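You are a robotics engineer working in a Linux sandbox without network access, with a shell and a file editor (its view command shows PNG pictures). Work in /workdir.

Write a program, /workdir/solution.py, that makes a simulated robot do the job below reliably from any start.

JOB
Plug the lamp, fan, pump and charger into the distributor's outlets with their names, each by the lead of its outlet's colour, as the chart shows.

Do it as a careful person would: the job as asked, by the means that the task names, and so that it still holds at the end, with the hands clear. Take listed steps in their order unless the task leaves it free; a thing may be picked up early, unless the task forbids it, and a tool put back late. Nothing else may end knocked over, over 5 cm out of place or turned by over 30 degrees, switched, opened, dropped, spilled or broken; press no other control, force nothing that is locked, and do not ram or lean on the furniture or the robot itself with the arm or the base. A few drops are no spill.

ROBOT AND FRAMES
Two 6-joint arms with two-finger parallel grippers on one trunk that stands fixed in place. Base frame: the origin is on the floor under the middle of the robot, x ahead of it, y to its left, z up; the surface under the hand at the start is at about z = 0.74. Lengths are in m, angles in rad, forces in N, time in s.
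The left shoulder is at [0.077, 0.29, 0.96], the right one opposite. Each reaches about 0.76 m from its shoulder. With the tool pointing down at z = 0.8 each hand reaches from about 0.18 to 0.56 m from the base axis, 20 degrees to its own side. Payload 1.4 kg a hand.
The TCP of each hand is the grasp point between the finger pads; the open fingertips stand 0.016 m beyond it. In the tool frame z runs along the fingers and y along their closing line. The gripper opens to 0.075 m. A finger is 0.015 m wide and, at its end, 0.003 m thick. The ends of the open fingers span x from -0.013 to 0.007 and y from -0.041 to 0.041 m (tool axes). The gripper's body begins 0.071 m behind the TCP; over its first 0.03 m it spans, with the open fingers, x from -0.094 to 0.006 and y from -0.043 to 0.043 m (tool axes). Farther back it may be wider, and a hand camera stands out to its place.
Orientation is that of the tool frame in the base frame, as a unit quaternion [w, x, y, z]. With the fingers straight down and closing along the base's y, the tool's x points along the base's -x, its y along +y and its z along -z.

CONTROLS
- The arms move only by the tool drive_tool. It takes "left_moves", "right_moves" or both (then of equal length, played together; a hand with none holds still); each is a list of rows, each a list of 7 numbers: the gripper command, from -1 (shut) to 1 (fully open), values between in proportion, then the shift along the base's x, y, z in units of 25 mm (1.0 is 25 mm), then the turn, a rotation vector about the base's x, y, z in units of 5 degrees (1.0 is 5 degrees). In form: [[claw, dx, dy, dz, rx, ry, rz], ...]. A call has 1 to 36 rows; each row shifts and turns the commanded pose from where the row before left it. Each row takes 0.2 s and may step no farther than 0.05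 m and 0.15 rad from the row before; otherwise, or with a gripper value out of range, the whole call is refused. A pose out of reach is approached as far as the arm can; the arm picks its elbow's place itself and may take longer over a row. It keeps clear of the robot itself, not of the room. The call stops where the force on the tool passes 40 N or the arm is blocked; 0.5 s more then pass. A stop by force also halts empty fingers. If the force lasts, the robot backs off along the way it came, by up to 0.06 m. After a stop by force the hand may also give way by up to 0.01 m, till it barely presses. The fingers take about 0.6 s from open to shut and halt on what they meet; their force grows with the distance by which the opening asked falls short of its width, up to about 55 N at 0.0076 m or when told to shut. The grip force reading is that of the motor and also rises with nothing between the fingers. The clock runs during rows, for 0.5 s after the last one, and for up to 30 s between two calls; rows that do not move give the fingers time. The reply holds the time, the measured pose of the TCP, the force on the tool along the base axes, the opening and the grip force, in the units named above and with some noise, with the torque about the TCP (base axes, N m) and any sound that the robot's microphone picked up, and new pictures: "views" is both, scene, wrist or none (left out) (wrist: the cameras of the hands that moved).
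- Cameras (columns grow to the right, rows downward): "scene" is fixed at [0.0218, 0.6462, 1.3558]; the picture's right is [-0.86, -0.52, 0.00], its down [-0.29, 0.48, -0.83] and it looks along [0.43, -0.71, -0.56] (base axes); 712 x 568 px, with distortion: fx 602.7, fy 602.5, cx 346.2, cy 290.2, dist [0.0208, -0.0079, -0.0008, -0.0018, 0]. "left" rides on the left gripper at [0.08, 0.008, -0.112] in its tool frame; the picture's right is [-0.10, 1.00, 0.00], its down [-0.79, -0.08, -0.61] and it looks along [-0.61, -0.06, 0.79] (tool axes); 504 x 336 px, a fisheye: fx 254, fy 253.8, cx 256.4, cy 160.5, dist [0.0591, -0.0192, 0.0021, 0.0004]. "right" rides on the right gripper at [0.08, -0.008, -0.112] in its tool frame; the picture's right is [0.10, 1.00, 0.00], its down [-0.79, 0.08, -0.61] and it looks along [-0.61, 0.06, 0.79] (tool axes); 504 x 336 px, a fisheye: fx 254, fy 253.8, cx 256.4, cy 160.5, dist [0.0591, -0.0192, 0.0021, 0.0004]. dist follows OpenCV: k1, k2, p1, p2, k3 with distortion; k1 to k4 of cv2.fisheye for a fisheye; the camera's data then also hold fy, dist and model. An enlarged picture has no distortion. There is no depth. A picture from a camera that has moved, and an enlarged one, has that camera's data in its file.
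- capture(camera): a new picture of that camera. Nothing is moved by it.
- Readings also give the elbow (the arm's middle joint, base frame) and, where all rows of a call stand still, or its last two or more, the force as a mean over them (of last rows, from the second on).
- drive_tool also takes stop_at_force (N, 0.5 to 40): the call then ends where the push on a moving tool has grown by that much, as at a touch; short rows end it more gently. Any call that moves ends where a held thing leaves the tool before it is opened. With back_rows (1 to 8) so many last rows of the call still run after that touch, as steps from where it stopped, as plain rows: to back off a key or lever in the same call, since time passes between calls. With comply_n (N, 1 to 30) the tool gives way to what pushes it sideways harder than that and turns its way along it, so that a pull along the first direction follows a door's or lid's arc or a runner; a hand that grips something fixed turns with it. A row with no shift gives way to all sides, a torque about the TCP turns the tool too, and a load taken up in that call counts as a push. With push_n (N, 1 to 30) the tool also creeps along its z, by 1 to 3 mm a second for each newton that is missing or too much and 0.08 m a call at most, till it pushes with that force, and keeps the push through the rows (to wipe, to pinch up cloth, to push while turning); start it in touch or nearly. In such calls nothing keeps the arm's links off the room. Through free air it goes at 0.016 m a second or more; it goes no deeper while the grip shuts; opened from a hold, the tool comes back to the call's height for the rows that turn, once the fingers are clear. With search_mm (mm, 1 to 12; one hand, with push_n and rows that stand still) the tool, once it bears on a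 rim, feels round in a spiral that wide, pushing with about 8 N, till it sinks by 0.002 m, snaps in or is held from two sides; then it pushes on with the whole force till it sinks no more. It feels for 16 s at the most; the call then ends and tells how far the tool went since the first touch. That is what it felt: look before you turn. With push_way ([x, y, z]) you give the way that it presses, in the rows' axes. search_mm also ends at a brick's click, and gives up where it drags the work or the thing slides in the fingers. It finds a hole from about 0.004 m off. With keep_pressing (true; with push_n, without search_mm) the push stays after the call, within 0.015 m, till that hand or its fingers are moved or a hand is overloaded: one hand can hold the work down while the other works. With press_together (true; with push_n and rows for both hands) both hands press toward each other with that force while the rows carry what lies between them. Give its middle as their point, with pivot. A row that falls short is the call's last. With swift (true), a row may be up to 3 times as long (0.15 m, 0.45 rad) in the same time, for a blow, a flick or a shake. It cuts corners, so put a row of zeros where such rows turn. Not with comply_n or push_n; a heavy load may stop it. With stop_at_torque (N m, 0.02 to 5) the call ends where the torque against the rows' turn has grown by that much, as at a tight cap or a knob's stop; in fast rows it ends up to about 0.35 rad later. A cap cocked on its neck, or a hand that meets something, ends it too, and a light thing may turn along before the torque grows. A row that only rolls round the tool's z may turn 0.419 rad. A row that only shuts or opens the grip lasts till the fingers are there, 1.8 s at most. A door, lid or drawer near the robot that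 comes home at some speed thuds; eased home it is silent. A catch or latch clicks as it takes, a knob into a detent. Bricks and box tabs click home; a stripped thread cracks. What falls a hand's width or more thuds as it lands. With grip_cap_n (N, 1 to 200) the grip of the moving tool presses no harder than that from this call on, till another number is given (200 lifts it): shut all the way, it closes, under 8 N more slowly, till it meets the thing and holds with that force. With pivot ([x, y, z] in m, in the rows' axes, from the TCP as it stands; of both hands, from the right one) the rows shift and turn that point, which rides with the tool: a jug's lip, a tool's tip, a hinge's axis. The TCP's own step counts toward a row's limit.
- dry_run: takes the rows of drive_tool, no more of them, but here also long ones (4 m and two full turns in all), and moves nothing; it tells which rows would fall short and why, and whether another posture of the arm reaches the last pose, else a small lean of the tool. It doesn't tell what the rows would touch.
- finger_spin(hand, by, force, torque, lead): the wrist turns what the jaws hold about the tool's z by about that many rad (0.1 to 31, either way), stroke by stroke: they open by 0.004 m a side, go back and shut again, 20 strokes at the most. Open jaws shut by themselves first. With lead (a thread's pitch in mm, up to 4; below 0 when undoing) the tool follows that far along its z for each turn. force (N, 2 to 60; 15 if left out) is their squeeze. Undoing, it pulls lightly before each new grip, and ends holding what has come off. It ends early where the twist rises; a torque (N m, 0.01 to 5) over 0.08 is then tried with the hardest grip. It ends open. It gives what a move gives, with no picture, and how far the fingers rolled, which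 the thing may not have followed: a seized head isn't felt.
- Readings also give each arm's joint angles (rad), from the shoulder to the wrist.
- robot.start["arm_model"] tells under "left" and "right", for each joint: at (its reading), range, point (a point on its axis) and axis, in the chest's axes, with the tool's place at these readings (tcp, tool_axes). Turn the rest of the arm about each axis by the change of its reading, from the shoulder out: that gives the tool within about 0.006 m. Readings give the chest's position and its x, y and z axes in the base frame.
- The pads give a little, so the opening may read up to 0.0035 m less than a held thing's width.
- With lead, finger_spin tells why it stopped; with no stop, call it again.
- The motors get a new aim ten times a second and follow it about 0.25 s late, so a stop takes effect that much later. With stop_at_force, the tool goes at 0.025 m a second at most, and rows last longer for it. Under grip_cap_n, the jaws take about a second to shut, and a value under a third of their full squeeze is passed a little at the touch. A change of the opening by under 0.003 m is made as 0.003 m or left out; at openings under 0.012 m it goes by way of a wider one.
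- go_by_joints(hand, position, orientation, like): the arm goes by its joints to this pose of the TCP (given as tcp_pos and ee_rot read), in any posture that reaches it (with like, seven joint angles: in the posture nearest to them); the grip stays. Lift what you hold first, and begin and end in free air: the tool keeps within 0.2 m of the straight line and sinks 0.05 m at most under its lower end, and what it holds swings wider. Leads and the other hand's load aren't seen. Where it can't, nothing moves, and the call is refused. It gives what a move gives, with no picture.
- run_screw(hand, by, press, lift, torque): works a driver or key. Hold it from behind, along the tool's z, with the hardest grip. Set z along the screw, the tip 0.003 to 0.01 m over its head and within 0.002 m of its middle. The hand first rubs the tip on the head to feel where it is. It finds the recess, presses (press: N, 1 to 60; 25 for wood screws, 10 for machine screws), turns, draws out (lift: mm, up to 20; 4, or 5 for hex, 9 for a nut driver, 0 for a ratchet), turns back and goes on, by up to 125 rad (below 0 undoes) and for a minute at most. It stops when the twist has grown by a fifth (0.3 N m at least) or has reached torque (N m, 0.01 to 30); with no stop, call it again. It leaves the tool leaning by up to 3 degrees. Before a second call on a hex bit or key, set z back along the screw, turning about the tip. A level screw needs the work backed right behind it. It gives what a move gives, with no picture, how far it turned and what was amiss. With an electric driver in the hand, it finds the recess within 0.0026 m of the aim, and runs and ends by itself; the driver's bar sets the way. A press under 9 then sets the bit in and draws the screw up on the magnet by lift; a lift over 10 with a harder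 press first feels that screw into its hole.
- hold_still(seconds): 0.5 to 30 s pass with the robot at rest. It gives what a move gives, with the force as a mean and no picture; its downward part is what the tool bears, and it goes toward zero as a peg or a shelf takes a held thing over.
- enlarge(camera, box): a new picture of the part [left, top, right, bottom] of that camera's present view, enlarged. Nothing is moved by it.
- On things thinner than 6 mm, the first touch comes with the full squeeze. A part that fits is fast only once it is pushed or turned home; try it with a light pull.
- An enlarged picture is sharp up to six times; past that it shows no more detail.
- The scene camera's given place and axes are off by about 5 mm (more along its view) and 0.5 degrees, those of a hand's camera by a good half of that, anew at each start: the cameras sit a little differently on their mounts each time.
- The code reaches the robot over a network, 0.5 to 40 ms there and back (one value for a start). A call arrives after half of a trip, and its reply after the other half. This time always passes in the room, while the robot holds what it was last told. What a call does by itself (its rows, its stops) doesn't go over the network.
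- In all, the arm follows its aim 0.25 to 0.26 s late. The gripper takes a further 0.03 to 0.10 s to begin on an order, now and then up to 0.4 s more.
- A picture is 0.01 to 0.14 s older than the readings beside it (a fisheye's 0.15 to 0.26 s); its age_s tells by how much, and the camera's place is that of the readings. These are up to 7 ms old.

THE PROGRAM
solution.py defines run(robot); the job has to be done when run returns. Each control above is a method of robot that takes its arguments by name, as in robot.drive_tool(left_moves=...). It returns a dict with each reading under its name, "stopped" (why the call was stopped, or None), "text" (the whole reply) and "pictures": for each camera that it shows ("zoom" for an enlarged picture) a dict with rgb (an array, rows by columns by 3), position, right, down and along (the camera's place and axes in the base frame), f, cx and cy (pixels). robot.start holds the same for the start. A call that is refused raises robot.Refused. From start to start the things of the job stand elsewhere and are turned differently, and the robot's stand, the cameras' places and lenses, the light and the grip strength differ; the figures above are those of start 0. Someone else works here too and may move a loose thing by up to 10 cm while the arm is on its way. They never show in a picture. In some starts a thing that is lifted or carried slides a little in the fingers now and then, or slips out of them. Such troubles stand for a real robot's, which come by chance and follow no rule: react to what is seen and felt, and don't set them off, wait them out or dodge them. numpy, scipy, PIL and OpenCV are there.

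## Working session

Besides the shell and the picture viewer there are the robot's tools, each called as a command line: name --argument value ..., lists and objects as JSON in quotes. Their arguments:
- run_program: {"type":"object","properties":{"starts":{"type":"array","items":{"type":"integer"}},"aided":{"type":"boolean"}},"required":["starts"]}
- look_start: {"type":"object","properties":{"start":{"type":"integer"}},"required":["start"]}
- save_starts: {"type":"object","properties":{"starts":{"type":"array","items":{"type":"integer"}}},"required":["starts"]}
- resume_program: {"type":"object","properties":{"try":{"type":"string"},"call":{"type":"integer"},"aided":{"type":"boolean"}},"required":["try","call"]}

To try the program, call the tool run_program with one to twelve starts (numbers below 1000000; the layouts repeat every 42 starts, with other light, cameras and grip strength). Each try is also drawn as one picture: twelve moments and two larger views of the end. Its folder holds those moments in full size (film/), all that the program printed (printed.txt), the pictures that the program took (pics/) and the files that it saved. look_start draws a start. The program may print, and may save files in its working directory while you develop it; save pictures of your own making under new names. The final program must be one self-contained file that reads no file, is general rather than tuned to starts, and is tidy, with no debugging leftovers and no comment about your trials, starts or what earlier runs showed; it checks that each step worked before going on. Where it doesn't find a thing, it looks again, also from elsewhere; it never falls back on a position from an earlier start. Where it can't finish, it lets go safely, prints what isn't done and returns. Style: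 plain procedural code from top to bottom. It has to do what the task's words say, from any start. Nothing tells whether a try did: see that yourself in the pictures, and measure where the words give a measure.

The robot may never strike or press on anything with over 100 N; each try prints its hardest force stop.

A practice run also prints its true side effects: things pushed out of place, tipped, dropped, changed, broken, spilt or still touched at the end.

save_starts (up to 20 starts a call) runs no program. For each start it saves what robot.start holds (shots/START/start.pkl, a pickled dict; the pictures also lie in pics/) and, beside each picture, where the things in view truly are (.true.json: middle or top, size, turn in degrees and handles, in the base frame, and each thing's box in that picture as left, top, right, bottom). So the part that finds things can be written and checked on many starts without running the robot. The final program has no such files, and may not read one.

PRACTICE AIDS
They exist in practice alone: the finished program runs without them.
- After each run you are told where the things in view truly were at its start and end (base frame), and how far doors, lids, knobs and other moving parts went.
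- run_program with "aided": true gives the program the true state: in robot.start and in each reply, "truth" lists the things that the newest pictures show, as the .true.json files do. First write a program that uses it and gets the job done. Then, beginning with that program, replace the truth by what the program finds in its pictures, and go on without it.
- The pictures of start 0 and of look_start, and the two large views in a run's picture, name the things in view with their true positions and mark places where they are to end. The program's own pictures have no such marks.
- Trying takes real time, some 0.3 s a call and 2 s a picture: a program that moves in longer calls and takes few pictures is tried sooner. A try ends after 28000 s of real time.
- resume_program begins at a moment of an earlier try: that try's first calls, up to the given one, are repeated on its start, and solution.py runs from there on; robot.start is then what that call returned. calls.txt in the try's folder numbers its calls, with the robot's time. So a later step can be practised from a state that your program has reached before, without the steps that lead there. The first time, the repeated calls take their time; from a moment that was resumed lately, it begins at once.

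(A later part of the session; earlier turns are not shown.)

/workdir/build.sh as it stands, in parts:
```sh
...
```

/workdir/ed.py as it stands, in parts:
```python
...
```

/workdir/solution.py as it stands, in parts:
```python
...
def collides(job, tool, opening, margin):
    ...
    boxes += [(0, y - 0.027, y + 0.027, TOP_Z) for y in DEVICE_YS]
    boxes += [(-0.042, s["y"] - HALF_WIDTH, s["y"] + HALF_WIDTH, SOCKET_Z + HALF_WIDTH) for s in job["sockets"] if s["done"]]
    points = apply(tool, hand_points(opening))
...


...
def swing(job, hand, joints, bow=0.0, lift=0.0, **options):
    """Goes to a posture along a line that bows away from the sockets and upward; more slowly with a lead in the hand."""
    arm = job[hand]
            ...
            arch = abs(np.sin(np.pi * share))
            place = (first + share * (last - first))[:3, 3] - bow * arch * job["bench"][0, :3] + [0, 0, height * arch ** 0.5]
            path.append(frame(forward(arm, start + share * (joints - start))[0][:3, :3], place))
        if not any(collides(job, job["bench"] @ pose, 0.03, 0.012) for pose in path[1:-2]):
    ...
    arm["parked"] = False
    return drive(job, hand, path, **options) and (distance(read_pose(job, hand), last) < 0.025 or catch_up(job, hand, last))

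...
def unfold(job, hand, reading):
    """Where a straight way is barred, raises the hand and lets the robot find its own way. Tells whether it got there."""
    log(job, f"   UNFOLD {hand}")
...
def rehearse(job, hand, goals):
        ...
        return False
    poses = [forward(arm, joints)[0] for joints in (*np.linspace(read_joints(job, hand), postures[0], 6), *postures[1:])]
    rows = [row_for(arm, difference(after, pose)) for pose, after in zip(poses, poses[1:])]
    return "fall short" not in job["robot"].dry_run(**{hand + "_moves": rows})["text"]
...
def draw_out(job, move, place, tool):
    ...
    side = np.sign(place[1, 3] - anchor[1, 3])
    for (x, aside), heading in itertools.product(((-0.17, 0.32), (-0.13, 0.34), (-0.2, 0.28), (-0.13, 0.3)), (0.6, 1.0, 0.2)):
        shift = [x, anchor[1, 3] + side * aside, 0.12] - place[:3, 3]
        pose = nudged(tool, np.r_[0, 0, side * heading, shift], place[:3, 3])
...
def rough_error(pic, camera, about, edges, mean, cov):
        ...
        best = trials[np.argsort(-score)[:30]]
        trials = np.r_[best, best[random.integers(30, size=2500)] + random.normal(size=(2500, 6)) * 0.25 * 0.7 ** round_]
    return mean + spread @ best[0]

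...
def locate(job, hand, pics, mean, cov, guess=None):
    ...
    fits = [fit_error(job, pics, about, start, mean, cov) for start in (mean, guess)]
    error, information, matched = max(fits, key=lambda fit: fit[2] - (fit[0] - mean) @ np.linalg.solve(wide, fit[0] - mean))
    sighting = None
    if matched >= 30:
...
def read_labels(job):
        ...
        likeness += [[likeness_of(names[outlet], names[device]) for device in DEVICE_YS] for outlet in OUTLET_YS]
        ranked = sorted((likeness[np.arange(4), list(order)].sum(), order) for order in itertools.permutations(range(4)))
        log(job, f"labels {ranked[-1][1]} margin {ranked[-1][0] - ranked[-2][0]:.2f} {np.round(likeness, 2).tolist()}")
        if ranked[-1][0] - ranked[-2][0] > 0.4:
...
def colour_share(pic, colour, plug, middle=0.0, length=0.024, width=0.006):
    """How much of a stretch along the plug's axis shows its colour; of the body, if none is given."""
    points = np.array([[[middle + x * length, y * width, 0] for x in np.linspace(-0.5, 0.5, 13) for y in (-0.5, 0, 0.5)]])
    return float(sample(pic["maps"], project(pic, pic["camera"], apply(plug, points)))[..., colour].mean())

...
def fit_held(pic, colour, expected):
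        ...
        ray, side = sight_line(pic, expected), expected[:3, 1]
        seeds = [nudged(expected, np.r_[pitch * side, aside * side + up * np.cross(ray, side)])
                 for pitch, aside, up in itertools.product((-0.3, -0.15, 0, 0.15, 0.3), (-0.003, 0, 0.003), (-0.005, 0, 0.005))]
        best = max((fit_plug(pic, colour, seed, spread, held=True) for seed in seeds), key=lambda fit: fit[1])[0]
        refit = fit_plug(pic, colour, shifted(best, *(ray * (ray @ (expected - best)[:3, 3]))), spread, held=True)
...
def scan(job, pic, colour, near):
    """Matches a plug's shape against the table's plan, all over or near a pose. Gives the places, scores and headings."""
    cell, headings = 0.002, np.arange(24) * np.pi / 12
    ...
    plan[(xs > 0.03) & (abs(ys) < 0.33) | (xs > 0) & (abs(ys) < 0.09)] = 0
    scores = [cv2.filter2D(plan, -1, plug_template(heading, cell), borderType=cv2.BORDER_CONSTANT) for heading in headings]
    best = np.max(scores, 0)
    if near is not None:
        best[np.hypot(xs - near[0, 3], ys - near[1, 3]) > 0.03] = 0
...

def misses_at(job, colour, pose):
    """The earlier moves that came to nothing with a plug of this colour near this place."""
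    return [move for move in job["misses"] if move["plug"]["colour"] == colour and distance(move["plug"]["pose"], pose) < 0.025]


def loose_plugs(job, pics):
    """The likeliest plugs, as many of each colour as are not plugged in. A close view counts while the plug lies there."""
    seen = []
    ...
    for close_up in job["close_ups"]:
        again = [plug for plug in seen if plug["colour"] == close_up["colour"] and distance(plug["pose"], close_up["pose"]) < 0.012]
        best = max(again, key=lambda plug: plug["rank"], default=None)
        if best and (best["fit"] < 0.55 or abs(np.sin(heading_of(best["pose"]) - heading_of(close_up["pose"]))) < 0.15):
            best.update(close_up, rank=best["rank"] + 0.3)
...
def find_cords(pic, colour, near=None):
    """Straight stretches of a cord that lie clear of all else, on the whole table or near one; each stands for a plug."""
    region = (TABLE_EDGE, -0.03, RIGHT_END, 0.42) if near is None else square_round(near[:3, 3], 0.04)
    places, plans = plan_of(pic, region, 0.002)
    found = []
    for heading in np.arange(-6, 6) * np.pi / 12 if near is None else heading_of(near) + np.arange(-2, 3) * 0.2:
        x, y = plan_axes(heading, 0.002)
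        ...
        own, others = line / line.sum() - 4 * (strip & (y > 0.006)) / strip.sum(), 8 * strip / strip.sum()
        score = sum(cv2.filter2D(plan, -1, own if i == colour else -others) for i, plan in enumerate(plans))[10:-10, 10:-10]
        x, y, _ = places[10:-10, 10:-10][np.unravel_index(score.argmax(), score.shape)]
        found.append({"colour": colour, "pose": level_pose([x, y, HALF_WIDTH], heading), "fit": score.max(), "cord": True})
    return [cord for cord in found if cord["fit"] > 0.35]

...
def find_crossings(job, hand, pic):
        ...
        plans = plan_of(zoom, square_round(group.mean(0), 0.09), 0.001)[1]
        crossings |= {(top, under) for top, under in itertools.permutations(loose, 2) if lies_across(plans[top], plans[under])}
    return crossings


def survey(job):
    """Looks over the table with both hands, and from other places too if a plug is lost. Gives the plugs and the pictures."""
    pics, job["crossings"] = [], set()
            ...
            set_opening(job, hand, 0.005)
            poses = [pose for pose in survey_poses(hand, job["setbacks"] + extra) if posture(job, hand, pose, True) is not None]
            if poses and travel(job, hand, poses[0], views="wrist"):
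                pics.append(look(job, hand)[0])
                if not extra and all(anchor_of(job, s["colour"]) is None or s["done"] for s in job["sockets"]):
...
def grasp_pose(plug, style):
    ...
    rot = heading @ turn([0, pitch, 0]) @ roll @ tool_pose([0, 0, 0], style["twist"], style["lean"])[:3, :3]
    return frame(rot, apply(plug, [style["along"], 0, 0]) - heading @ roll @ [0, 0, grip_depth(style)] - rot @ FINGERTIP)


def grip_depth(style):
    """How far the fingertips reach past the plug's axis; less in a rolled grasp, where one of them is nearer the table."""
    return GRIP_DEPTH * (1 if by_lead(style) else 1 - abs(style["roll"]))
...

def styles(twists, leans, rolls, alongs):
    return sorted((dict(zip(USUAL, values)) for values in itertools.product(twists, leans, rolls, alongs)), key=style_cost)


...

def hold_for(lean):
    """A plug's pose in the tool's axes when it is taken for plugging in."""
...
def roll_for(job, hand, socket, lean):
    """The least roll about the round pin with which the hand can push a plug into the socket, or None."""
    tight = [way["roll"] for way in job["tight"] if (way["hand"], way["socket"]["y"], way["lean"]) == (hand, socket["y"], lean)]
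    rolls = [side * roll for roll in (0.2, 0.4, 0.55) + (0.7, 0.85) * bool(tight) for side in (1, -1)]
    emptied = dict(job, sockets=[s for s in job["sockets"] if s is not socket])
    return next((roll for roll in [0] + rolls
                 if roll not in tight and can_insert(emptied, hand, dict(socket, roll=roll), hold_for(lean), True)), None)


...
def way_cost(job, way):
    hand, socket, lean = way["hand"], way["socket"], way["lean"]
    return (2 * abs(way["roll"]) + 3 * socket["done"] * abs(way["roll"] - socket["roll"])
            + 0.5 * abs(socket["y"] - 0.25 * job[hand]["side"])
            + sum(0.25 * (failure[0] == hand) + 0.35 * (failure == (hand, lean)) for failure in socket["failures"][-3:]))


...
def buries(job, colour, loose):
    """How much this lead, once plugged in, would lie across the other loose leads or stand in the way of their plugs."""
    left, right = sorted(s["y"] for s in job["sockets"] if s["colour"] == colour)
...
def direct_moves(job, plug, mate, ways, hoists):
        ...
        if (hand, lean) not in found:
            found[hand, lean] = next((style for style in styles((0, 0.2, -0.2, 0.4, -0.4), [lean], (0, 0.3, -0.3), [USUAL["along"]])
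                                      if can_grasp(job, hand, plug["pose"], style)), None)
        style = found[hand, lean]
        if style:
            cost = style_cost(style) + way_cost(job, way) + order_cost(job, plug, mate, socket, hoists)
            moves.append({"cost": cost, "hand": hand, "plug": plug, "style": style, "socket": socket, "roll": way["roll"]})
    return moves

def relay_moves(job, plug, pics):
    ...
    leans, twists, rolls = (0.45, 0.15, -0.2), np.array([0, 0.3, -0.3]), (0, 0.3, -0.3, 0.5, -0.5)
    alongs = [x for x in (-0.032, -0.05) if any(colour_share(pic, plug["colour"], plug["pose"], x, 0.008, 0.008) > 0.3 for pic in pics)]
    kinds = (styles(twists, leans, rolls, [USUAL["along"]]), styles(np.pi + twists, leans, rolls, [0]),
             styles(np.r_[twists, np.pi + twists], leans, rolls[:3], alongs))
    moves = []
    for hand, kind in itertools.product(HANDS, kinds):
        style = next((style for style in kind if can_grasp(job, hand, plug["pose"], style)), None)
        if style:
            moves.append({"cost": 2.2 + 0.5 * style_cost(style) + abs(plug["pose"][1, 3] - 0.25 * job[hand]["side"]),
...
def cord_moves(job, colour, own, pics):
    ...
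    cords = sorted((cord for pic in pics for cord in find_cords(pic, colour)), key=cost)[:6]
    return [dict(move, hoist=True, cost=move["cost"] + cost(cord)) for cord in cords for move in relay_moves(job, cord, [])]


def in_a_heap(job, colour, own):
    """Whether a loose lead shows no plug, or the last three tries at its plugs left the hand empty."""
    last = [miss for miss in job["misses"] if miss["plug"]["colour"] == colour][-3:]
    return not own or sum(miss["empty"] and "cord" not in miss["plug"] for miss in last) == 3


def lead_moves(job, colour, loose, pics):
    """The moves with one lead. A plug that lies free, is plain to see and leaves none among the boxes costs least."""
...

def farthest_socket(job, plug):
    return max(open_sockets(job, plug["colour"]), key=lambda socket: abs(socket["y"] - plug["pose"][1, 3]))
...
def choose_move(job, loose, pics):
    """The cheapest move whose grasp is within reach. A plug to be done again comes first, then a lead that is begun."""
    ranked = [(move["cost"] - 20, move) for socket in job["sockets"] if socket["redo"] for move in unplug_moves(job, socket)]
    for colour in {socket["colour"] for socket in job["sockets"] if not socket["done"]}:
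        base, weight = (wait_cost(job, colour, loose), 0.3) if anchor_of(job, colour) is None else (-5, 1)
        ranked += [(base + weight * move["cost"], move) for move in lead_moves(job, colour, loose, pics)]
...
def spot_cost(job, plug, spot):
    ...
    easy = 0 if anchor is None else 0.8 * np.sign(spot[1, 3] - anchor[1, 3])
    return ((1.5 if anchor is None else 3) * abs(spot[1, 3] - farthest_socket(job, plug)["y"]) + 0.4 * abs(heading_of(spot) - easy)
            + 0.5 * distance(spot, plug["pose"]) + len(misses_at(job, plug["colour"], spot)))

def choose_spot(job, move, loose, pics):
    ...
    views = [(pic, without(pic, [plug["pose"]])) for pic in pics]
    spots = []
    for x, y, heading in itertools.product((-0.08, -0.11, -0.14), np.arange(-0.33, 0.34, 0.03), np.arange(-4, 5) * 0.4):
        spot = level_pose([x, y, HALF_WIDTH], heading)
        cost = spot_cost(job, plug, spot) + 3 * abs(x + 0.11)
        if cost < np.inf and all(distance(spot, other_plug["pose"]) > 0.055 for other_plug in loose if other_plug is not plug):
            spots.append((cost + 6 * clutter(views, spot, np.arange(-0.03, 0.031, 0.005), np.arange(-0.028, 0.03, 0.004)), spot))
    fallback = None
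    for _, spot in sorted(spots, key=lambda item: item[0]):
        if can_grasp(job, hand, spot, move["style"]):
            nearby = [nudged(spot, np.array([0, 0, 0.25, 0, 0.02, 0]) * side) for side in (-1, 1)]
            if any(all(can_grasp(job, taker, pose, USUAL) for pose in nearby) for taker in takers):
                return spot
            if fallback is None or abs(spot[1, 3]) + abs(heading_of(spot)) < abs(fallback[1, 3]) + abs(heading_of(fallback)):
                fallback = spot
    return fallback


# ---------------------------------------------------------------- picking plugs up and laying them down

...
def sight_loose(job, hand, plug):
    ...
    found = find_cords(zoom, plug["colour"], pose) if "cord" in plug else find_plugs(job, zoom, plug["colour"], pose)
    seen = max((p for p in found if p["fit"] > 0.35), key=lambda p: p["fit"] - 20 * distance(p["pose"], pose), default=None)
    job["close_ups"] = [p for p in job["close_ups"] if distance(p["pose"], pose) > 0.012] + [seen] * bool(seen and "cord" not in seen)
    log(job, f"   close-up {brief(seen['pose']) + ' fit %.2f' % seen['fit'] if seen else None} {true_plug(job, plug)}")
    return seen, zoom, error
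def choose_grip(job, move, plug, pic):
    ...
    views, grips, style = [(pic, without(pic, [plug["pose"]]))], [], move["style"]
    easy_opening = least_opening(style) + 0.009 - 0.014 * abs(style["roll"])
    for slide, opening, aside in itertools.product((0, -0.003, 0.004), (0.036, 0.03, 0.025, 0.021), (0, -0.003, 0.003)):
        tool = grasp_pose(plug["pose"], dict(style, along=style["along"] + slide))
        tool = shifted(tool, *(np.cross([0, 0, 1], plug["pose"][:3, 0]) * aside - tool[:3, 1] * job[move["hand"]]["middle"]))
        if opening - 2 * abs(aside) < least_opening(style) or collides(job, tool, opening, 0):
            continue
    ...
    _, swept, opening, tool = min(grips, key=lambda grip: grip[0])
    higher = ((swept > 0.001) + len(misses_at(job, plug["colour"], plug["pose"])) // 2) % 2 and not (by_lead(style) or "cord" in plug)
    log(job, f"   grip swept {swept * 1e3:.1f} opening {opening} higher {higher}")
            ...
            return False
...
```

```bash
cd /workdir && python3 - <<'EOF'
from ed import *
sub(B,'''    boxes += [(-0.042, s["y"] - HALF_WIDTH, s["y"] + HALF_WIDTH, SOCKET_Z + HALF_WIDTH) for s in job["sockets"] if s["done"]]''',
'''    boxes += [(-0.042, socket["y"] - HALF_WIDTH, socket["y"] + HALF_WIDTH, SOCKET_Z + HALF_WIDTH)
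              for socket in job["sockets"] if socket["done"]]''')
sub(B,'"""Goes to a posture along a line that bows away from the sockets and upward; more slowly with a lead in the hand."""','"""Goes to a posture along a line that bows away from the sockets and upward; slowly with a lead in the hand."""')
sub(B,'''            place = (first + share * (last - first))[:3, 3] - bow * arch * job["bench"][0, :3] + [0, 0, height * arch ** 0.5]
''','''            detour = [0, 0, height * arch ** 0.5] - bow * arch * job["bench"][0, :3]
            place = (first + share * (last - first))[:3, 3] + detour
''')
sub(B,'''    return drive(job, hand, path, **options) and (distance(read_pose(job, hand), last) < 0.025 or catch_up(job, hand, last))''',
'''    if not drive(job, hand, path, **options):
        return False
    return distance(read_pose(job, hand), last) < 0.025 or catch_up(job, hand, last)''')
sub(B,'"""Where a straight way is barred, raises the hand and lets the robot find its own way. Tells whether it got there."""','"""Where the straight way is barred, raises the hand and lets the robot find one. Tells whether it got there."""')
sub(B,'''    poses = [forward(arm, joints)[0] for joints in (*np.linspace(read_joints(job, hand), postures[0], 6), *postures[1:])]
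''','''    way_there = np.linspace(read_joints(job, hand), postures[0], 6)
    poses = [forward(arm, joints)[0] for joints in (*way_there, *postures[1:])]
''')
sub(B,'''    for (x, aside), heading in itertools.product(((-0.17, 0.32), (-0.13, 0.34), (-0.2, 0.28), (-0.13, 0.3)), (0.6, 1.0, 0.2)):
''','''    ends = ((-0.17, 0.32), (-0.13, 0.34), (-0.2, 0.28), (-0.13, 0.3))
    for (x, aside), heading in itertools.product(ends, (0.6, 1.0, 0.2)):
''')
sub(C,'''        trials = np.r_[best, best[random.integers(30, size=2500)] + random.normal(size=(2500, 6)) * 0.25 * 0.7 ** round_]
''','''        parents = best[random.integers(30, size=2500)]
        trials = np.r_[best, parents + random.normal(size=parents.shape) * 0.25 * 0.7 ** round_]
''')
sub(C,'''    error, information, matched = max(fits, key=lambda fit: fit[2] - (fit[0] - mean) @ np.linalg.solve(wide, fit[0] - mean))
''','''    merits = [matched - (error - mean) @ np.linalg.solve(wide, error - mean) for error, _, matched in fits]
    error, information, matched = fits[np.argmax(merits)]
''')
sub(D,'''        ranked = sorted((likeness[np.arange(4), list(order)].sum(), order) for order in itertools.permutations(range(4)))
''','''        ranked = sorted((likeness[range(4), order].sum(), order) for order in itertools.permutations(range(4)))
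''')
sub(E,'''    points = np.array([[[middle + x * length, y * width, 0] for x in np.linspace(-0.5, 0.5, 13) for y in (-0.5, 0, 0.5)]])
''','''    points = [[[middle + x * length, y * width, 0] for x in np.linspace(-0.5, 0.5, 13) for y in (-0.5, 0, 0.5)]]
''')
sub(E,'''        seeds = [nudged(expected, np.r_[pitch * side, aside * side + up * np.cross(ray, side)])
                 for pitch, aside, up in itertools.product((-0.3, -0.15, 0, 0.15, 0.3), (-0.003, 0, 0.003), (-0.005, 0, 0.005))]
''','''        slips = itertools.product((-0.3, -0.15, 0, 0.15, 0.3), (-0.003, 0, 0.003), (-0.005, 0, 0.005))
        seeds = [nudged(expected, np.r_[pitch * side, aside * side + up * np.cross(ray, side)])
                 for pitch, aside, up in slips]
''')
sub(E,'''"""Matches a plug's shape against the table's plan, all over or near a pose. Gives the places, scores and headings."""''','''"""Matches a plug's shape against the table's plan, all over or near a pose. Gives places, scores and headings."""''')
sub(E,'''    scores = [cv2.filter2D(plan, -1, plug_template(heading, cell), borderType=cv2.BORDER_CONSTANT) for heading in headings]
''','''    scores = [cv2.filter2D(plan, -1, plug_template(heading, cell), borderType=cv2.BORDER_CONSTANT)
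              for heading in headings]
''')
sub(E,'''def misses_at(job, colour, pose):
    """The earlier moves that came to nothing with a plug of this colour near this place."""
    return [move for move in job["misses"] if move["plug"]["colour"] == colour and distance(move["plug"]["pose"], pose) < 0.025]
''','''def misses_with(job, colour):
    """The earlier moves with this lead that came to nothing."""
    return [move for move in job["misses"] if move["plug"]["colour"] == colour]


def misses_at(job, colour, pose):
    return [move for move in misses_with(job, colour) if distance(move["plug"]["pose"], pose) < 0.025]
''')
sub(E,'"""The likeliest plugs, as many of each colour as are not plugged in. A close view counts while the plug lies there."""','"""The likeliest plugs, as many of each colour as are not plugged in. A close view counts till the plug moves."""')
sub(E,'''        again = [plug for plug in seen if plug["colour"] == close_up["colour"] and distance(plug["pose"], close_up["pose"]) < 0.012]
''','''        again = [plug for plug in seen
                 if plug["colour"] == close_up["colour"] and distance(plug["pose"], close_up["pose"]) < 0.012]
''')
sub(E,'"""Straight stretches of a cord that lie clear of all else, on the whole table or near one; each stands for a plug."""','"""Straight stretches of a cord that lie clear of all else, all over or near a pose; each stands for a plug."""')
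sub(E,'''        score = sum(cv2.filter2D(plan, -1, own if i == colour else -others) for i, plan in enumerate(plans))[10:-10, 10:-10]
        x, y, _ = places[10:-10, 10:-10][np.unravel_index(score.argmax(), score.shape)]
        found.append({"colour": colour, "pose": level_pose([x, y, HALF_WIDTH], heading), "fit": score.max(), "cord": True})
''','''        score = sum(cv2.filter2D(plan, -1, own if i == colour else -others) for i, plan in enumerate(plans))[inner]
        x, y, _ = places[inner][np.unravel_index(score.argmax(), score.shape)]
        pose = level_pose([x, y, HALF_WIDTH], heading)
        found.append({"colour": colour, "pose": pose, "fit": score.max(), "cord": True})
''')
sub(E,'''    places, plans = plan_of(pic, region, 0.002)
    found = []
''','''    places, plans = plan_of(pic, region, 0.002)
    found, inner = [], np.s_[10:-10, 10:-10]
''')
sub(E,'''        crossings |= {(top, under) for top, under in itertools.permutations(loose, 2) if lies_across(plans[top], plans[under])}
''','''        crossings |= {(top, under) for top, under in itertools.permutations(loose, 2)
                      if lies_across(plans[top], plans[under])}
''')
sub(E,'"""Looks over the table with both hands, and from other places too if a plug is lost. Gives the plugs and the pictures."""','"""Looks over the table with both hands, from more places if a plug is lost. Gives the plugs and the pictures."""')
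sub(E,'''            poses = [pose for pose in survey_poses(hand, job["setbacks"] + extra) if posture(job, hand, pose, True) is not None]
''','''            poses = [pose for pose in survey_poses(hand, job["setbacks"] + extra)
                     if posture(job, hand, pose, True) is not None]
''')
sub(F,'''    return frame(rot, apply(plug, [style["along"], 0, 0]) - heading @ roll @ [0, 0, grip_depth(style)] - rot @ FINGERTIP)
''','''    tips = apply(plug, [style["along"], 0, 0]) - heading @ roll @ [0, 0, grip_depth(style)]
    return frame(rot, tips - rot @ FINGERTIP)
''')
sub(F,'''"""How far the fingertips reach past the plug's axis; less in a rolled grasp, where one of them is nearer the table."""''','''"""How far the fingertips reach past the plug's axis; less in a rolled grasp, where one is nearer the table."""''')
sub(F,'''def styles(twists, leans, rolls, alongs):
    return sorted((dict(zip(USUAL, values)) for values in itertools.product(twists, leans, rolls, alongs)), key=style_cost)
''','''def styles(twists, leans, rolls, alongs=(USUAL["along"],)):
    """These styles of grasp, the easiest first."""
    every = itertools.product(twists, leans, rolls, alongs)
    return sorted((dict(zip(USUAL, values)) for values in every), key=style_cost)
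''')
sub(F,'''def hold_for(lean):''','''def first_style(job, hand, plug, choices):
    return next((style for style in choices if can_grasp(job, hand, plug["pose"], style)), None)


def hold_for(lean):''')
sub(F,'''    tight = [way["roll"] for way in job["tight"] if (way["hand"], way["socket"]["y"], way["lean"]) == (hand, socket["y"], lean)]
''','''    tight = [way["roll"] for way in job["tight"]
             if (way["hand"], way["socket"]["y"], way["lean"]) == (hand, socket["y"], lean)]
''')
sub(F,'''    return next((roll for roll in [0] + rolls
                 if roll not in tight and can_insert(emptied, hand, dict(socket, roll=roll), hold_for(lean), True)), None)
''','''    for roll in [0] + rolls:
        if roll not in tight and can_insert(emptied, hand, dict(socket, roll=roll), hold_for(lean), True):
            return roll
    return None
''')
sub(F,'''    return (2 * abs(way["roll"]) + 3 * socket["done"] * abs(way["roll"] - socket["roll"])
            + 0.5 * abs(socket["y"] - 0.25 * job[hand]["side"])
            + sum(0.25 * (failure[0] == hand) + 0.35 * (failure == (hand, lean)) for failure in socket["failures"][-3:]))
''','''    failed = sum(0.25 * (failure[0] == hand) + 0.35 * (failure == (hand, lean)) for failure in socket["failures"][-3:])
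    return (2 * abs(way["roll"]) + 3 * socket["done"] * abs(way["roll"] - socket["roll"])
            + 0.5 * abs(socket["y"] - 0.25 * job[hand]["side"]) + failed)
''')
sub(F,'"""How much this lead, once plugged in, would lie across the other loose leads or stand in the way of their plugs."""','"""How much this lead, once plugged in, would lie across the other loose leads or be in the way of their plugs."""')
sub(F,'''            found[hand, lean] = next((style for style in styles((0, 0.2, -0.2, 0.4, -0.4), [lean], (0, 0.3, -0.3), [USUAL["along"]])
                                      if can_grasp(job, hand, plug["pose"], style)), None)
''','''            found[hand, lean] = first_style(job, hand, plug, styles((0, 0.2, -0.2, 0.4, -0.4), [lean], (0, 0.3, -0.3)))
''')
sub(F,'''            moves.append({"cost": cost, "hand": hand, "plug": plug, "style": style, "socket": socket, "roll": way["roll"]})
''','''            moves.append(dict(way, cost=cost, plug=plug, style=style))
''')
sub(F,'''    alongs = [x for x in (-0.032, -0.05) if any(colour_share(pic, plug["colour"], plug["pose"], x, 0.008, 0.008) > 0.3 for pic in pics)]
    kinds = (styles(twists, leans, rolls, [USUAL["along"]]), styles(np.pi + twists, leans, rolls, [0]),
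''','''    alongs = [x for x in (-0.032, -0.05)
              if any(colour_share(pic, plug["colour"], plug["pose"], x, 0.008, 0.008) > 0.3 for pic in pics)]
    kinds = (styles(twists, leans, rolls), styles(np.pi + twists, leans, rolls, [0]),
''')
sub(F,'''        style = next((style for style in kind if can_grasp(job, hand, plug["pose"], style)), None)
''','''        style = first_style(job, hand, plug, kind)
''')
sub(F,'''    return [dict(move, hoist=True, cost=move["cost"] + cost(cord)) for cord in cords for move in relay_moves(job, cord, [])]
''','''    return [dict(move, hoist=True, cost=move["cost"] + cost(cord))
            for cord in cords for move in relay_moves(job, cord, [])]
''')
sub(F,'''    last = [miss for miss in job["misses"] if miss["plug"]["colour"] == colour][-3:]
''','''    last = misses_with(job, colour)[-3:]
''')
cut(F,'def lead_moves(','def farthest_socket(','''def plug_cost(job, plug, mate, pics):
    """A plug costs least if it lies free, is plain to see, has not been missed and leaves no mate among the boxes."""
    views = [(pic, without(pic, [plug["pose"]])) for pic in pics]
    crowded = clutter(views, plug["pose"], np.arange(-0.016, 0.006, 0.002), np.r_[0.011:0.02:0.002, -0.019:-0.01:0.002])
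    unclear = 2 * (1 - plug["shown"]) + 3 * ramp(plug["fit"], 0.55, 0.3)
    left_behind = 1.5 * ramp(mate["pose"][0, 3], -0.09, 0) if mate else 0
    return 3 * crowded + unclear + left_behind + 0.7 * len(misses_at(job, plug["colour"], plug["pose"]))


def lead_moves(job, colour, loose, pics):
    """The moves with one lead, each with its cost."""
    own, begun = [plug for plug in loose if plug["colour"] == colour], anchor_of(job, colour) is not None
    ways, lost = ways_in(job, open_sockets(job, colour)), colour in lost_colours(job, loose)
    moves = [dict(move, cost=move["cost"] + 12 * (not lost)) for socket in job["sockets"]
             if socket["done"] and socket["colour"] == colour for move in unplug_moves(job, socket)]
    if not begun and in_a_heap(job, colour, own):
        moves = [dict(move, cost=move["cost"] - 5) for move in cord_moves(job, colour, own, pics)]
    for plug in own:
        mate = next((p for p in own if p is not plug), None)
        cost, misses = plug_cost(job, plug, mate, pics), misses_at(job, colour, plug["pose"])
        may_snag = mate is None or barred(job, plug) or cramped(job, mate["pose"][:3, 3])
        hoists = may_snag and not (begun or leads_over(job, colour))
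        options = direct_moves(job, plug, mate, ways, hoists)
        too_dear = 2.2 if mate and not misses_with(job, colour) else 9
        if misses or all(move["cost"] > too_dear for move in options):
            options += relay_moves(job, plug, pics)
        moves += [dict(move, hoist=hoists, cost=move["cost"] + cost + 1.5 * sum(alike(move, miss) for miss in misses))
                  for move in options]
    return moves


''')
sub(F,'''    ranked = [(move["cost"] - 20, move) for socket in job["sockets"] if socket["redo"] for move in unplug_moves(job, socket)]
''','''    ranked = [(move["cost"] - 20, move)
              for socket in job["sockets"] if socket["redo"] for move in unplug_moves(job, socket)]
''')
sub(F,'''    return ((1.5 if anchor is None else 3) * abs(spot[1, 3] - farthest_socket(job, plug)["y"]) + 0.4 * abs(heading_of(spot) - easy)
''','''    way_left = abs(spot[1, 3] - farthest_socket(job, plug)["y"])
    return ((1.5 if anchor is None else 3) * way_left + 0.4 * abs(heading_of(spot) - easy)
''')
cut(F,'    spots = []\n    for x, y, heading',None,'''    spots = []
    for x, y, heading in itertools.product((-0.08, -0.11, -0.14), np.arange(-0.33, 0.34, 0.03), np.arange(-4, 5) * 0.4):
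        spot = level_pose([x, y, HALF_WIDTH], heading)
        cost = spot_cost(job, plug, spot) + 3 * abs(x + 0.11)
        if cost < np.inf and all(distance(spot, p["pose"]) > 0.055 for p in loose if p is not plug):
            crowded = clutter(views, spot, np.arange(-0.03, 0.031, 0.005), np.arange(-0.028, 0.03, 0.004))
            spots.append((cost + 6 * crowded, spot))
    within_reach = []
    for _, spot in sorted(spots, key=lambda item: item[0]):
        if can_grasp(job, hand, spot, move["style"]):
            nearby = [nudged(spot, np.array([0, 0, 0.25, 0, 0.02, 0]) * side) for side in (-1, 1)]
            if any(all(can_grasp(job, taker, pose, USUAL) for pose in nearby) for taker in takers):
                return spot
            within_reach.append(spot)
    return min(within_reach, key=lambda spot: abs(spot[1, 3]) + abs(heading_of(spot)), default=None)


''')
sub(G,'''    seen = max((p for p in found if p["fit"] > 0.35), key=lambda p: p["fit"] - 20 * distance(p["pose"], pose), default=None)
    job["close_ups"] = [p for p in job["close_ups"] if distance(p["pose"], pose) > 0.012] + [seen] * bool(seen and "cord" not in seen)
''','''    found = [p for p in found if p["fit"] > 0.35]
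    seen = max(found, key=lambda p: p["fit"] - 20 * distance(p["pose"], pose), default=None)
    job["close_ups"] = [p for p in job["close_ups"] if distance(p["pose"], pose) > 0.012]
    if seen and "cord" not in seen:
        job["close_ups"].append(seen)
''')
sub(G,'''        tool = shifted(tool, *(np.cross([0, 0, 1], plug["pose"][:3, 0]) * aside - tool[:3, 1] * job[move["hand"]]["middle"]))
''','''        tool = shifted(tool, *(sideways * aside - tool[:3, 1] * job[move["hand"]]["middle"]))
''')
sub(G,'''    easy_opening = least_opening(style) + 0.009 - 0.014 * abs(style["roll"])
''','''    easy_opening = least_opening(style) + 0.009 - 0.014 * abs(style["roll"])
    sideways = np.cross([0, 0, 1], plug["pose"][:3, 0])
''')
sub(G,'''    higher = ((swept > 0.001) + len(misses_at(job, plug["colour"], plug["pose"])) // 2) % 2 and not (by_lead(style) or "cord" in plug)
''','''    tries = len(misses_at(job, plug["colour"], plug["pose"]))
    higher = ((swept > 0.001) + tries // 2) % 2 and not (by_lead(style) or "cord" in plug)
''')
sub(G,'''        if np.linalg.norm(miss[3:]) > 0.0035 and not glide(job, hand, nudged(job[hand]["command"], share * miss), 0.008, rest=1):
''','''        command = nudged(job[hand]["command"], share * miss)
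        if np.linalg.norm(miss[3:]) > 0.0035 and not glide(job, hand, command, 0.008, rest=1):
''')
sub(G,'''"""Tells whether a lead that is plugged in lies across the socket's face, and if so marks its nearer end to be done again."""''','''"""Tells whether a plugged lead lies across the socket's face, and if so marks its nearer end to be done again."""''')
EOF
./build.sh final; python3 lint.py; awk 'length>120{print FILENAME": "FNR": "length}' solution.py; grep -n "def choose_spot" -A8 solution.py; grep -c . solution.py
```

```text
1813 solution.py
undefined set()
1419:def choose_spot(job, move, loose, pics):
1420-    """A free place to lay down what is held, from which a hand can take the plug to a socket."""
1421-    plug, hand = move["plug"], move["hand"]
1422-    ways = [way for way in ways_in(job, [farthest_socket(job, plug)]) if way["lean"] == USUAL["lean"]]
1423-    takers = {way["hand"] for way in ways if abs(way["roll"]) == min(abs(w["roll"]) for w in ways)}
1424-    views = [(pic, without(pic, [plug["pose"]])) for pic in pics]
1425-    spots = []
1426-    for x, y, heading in itertools.product((-0.08, -0.11, -0.14), np.arange(-0.33, 0.34, 0.03), np.arange(-4, 5) * 0.4):
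1427-        spot = level_pose([x, y, HALF_WIDTH], heading)
1457
```

```bash
cd /workdir && sed -i 's/^MOST_SETBACKS = 12/MOST_SETBACKS = 16/' src/z_debug.py && ./build.sh && cp -r src src_v11
```

```text
1888 solution.py
```

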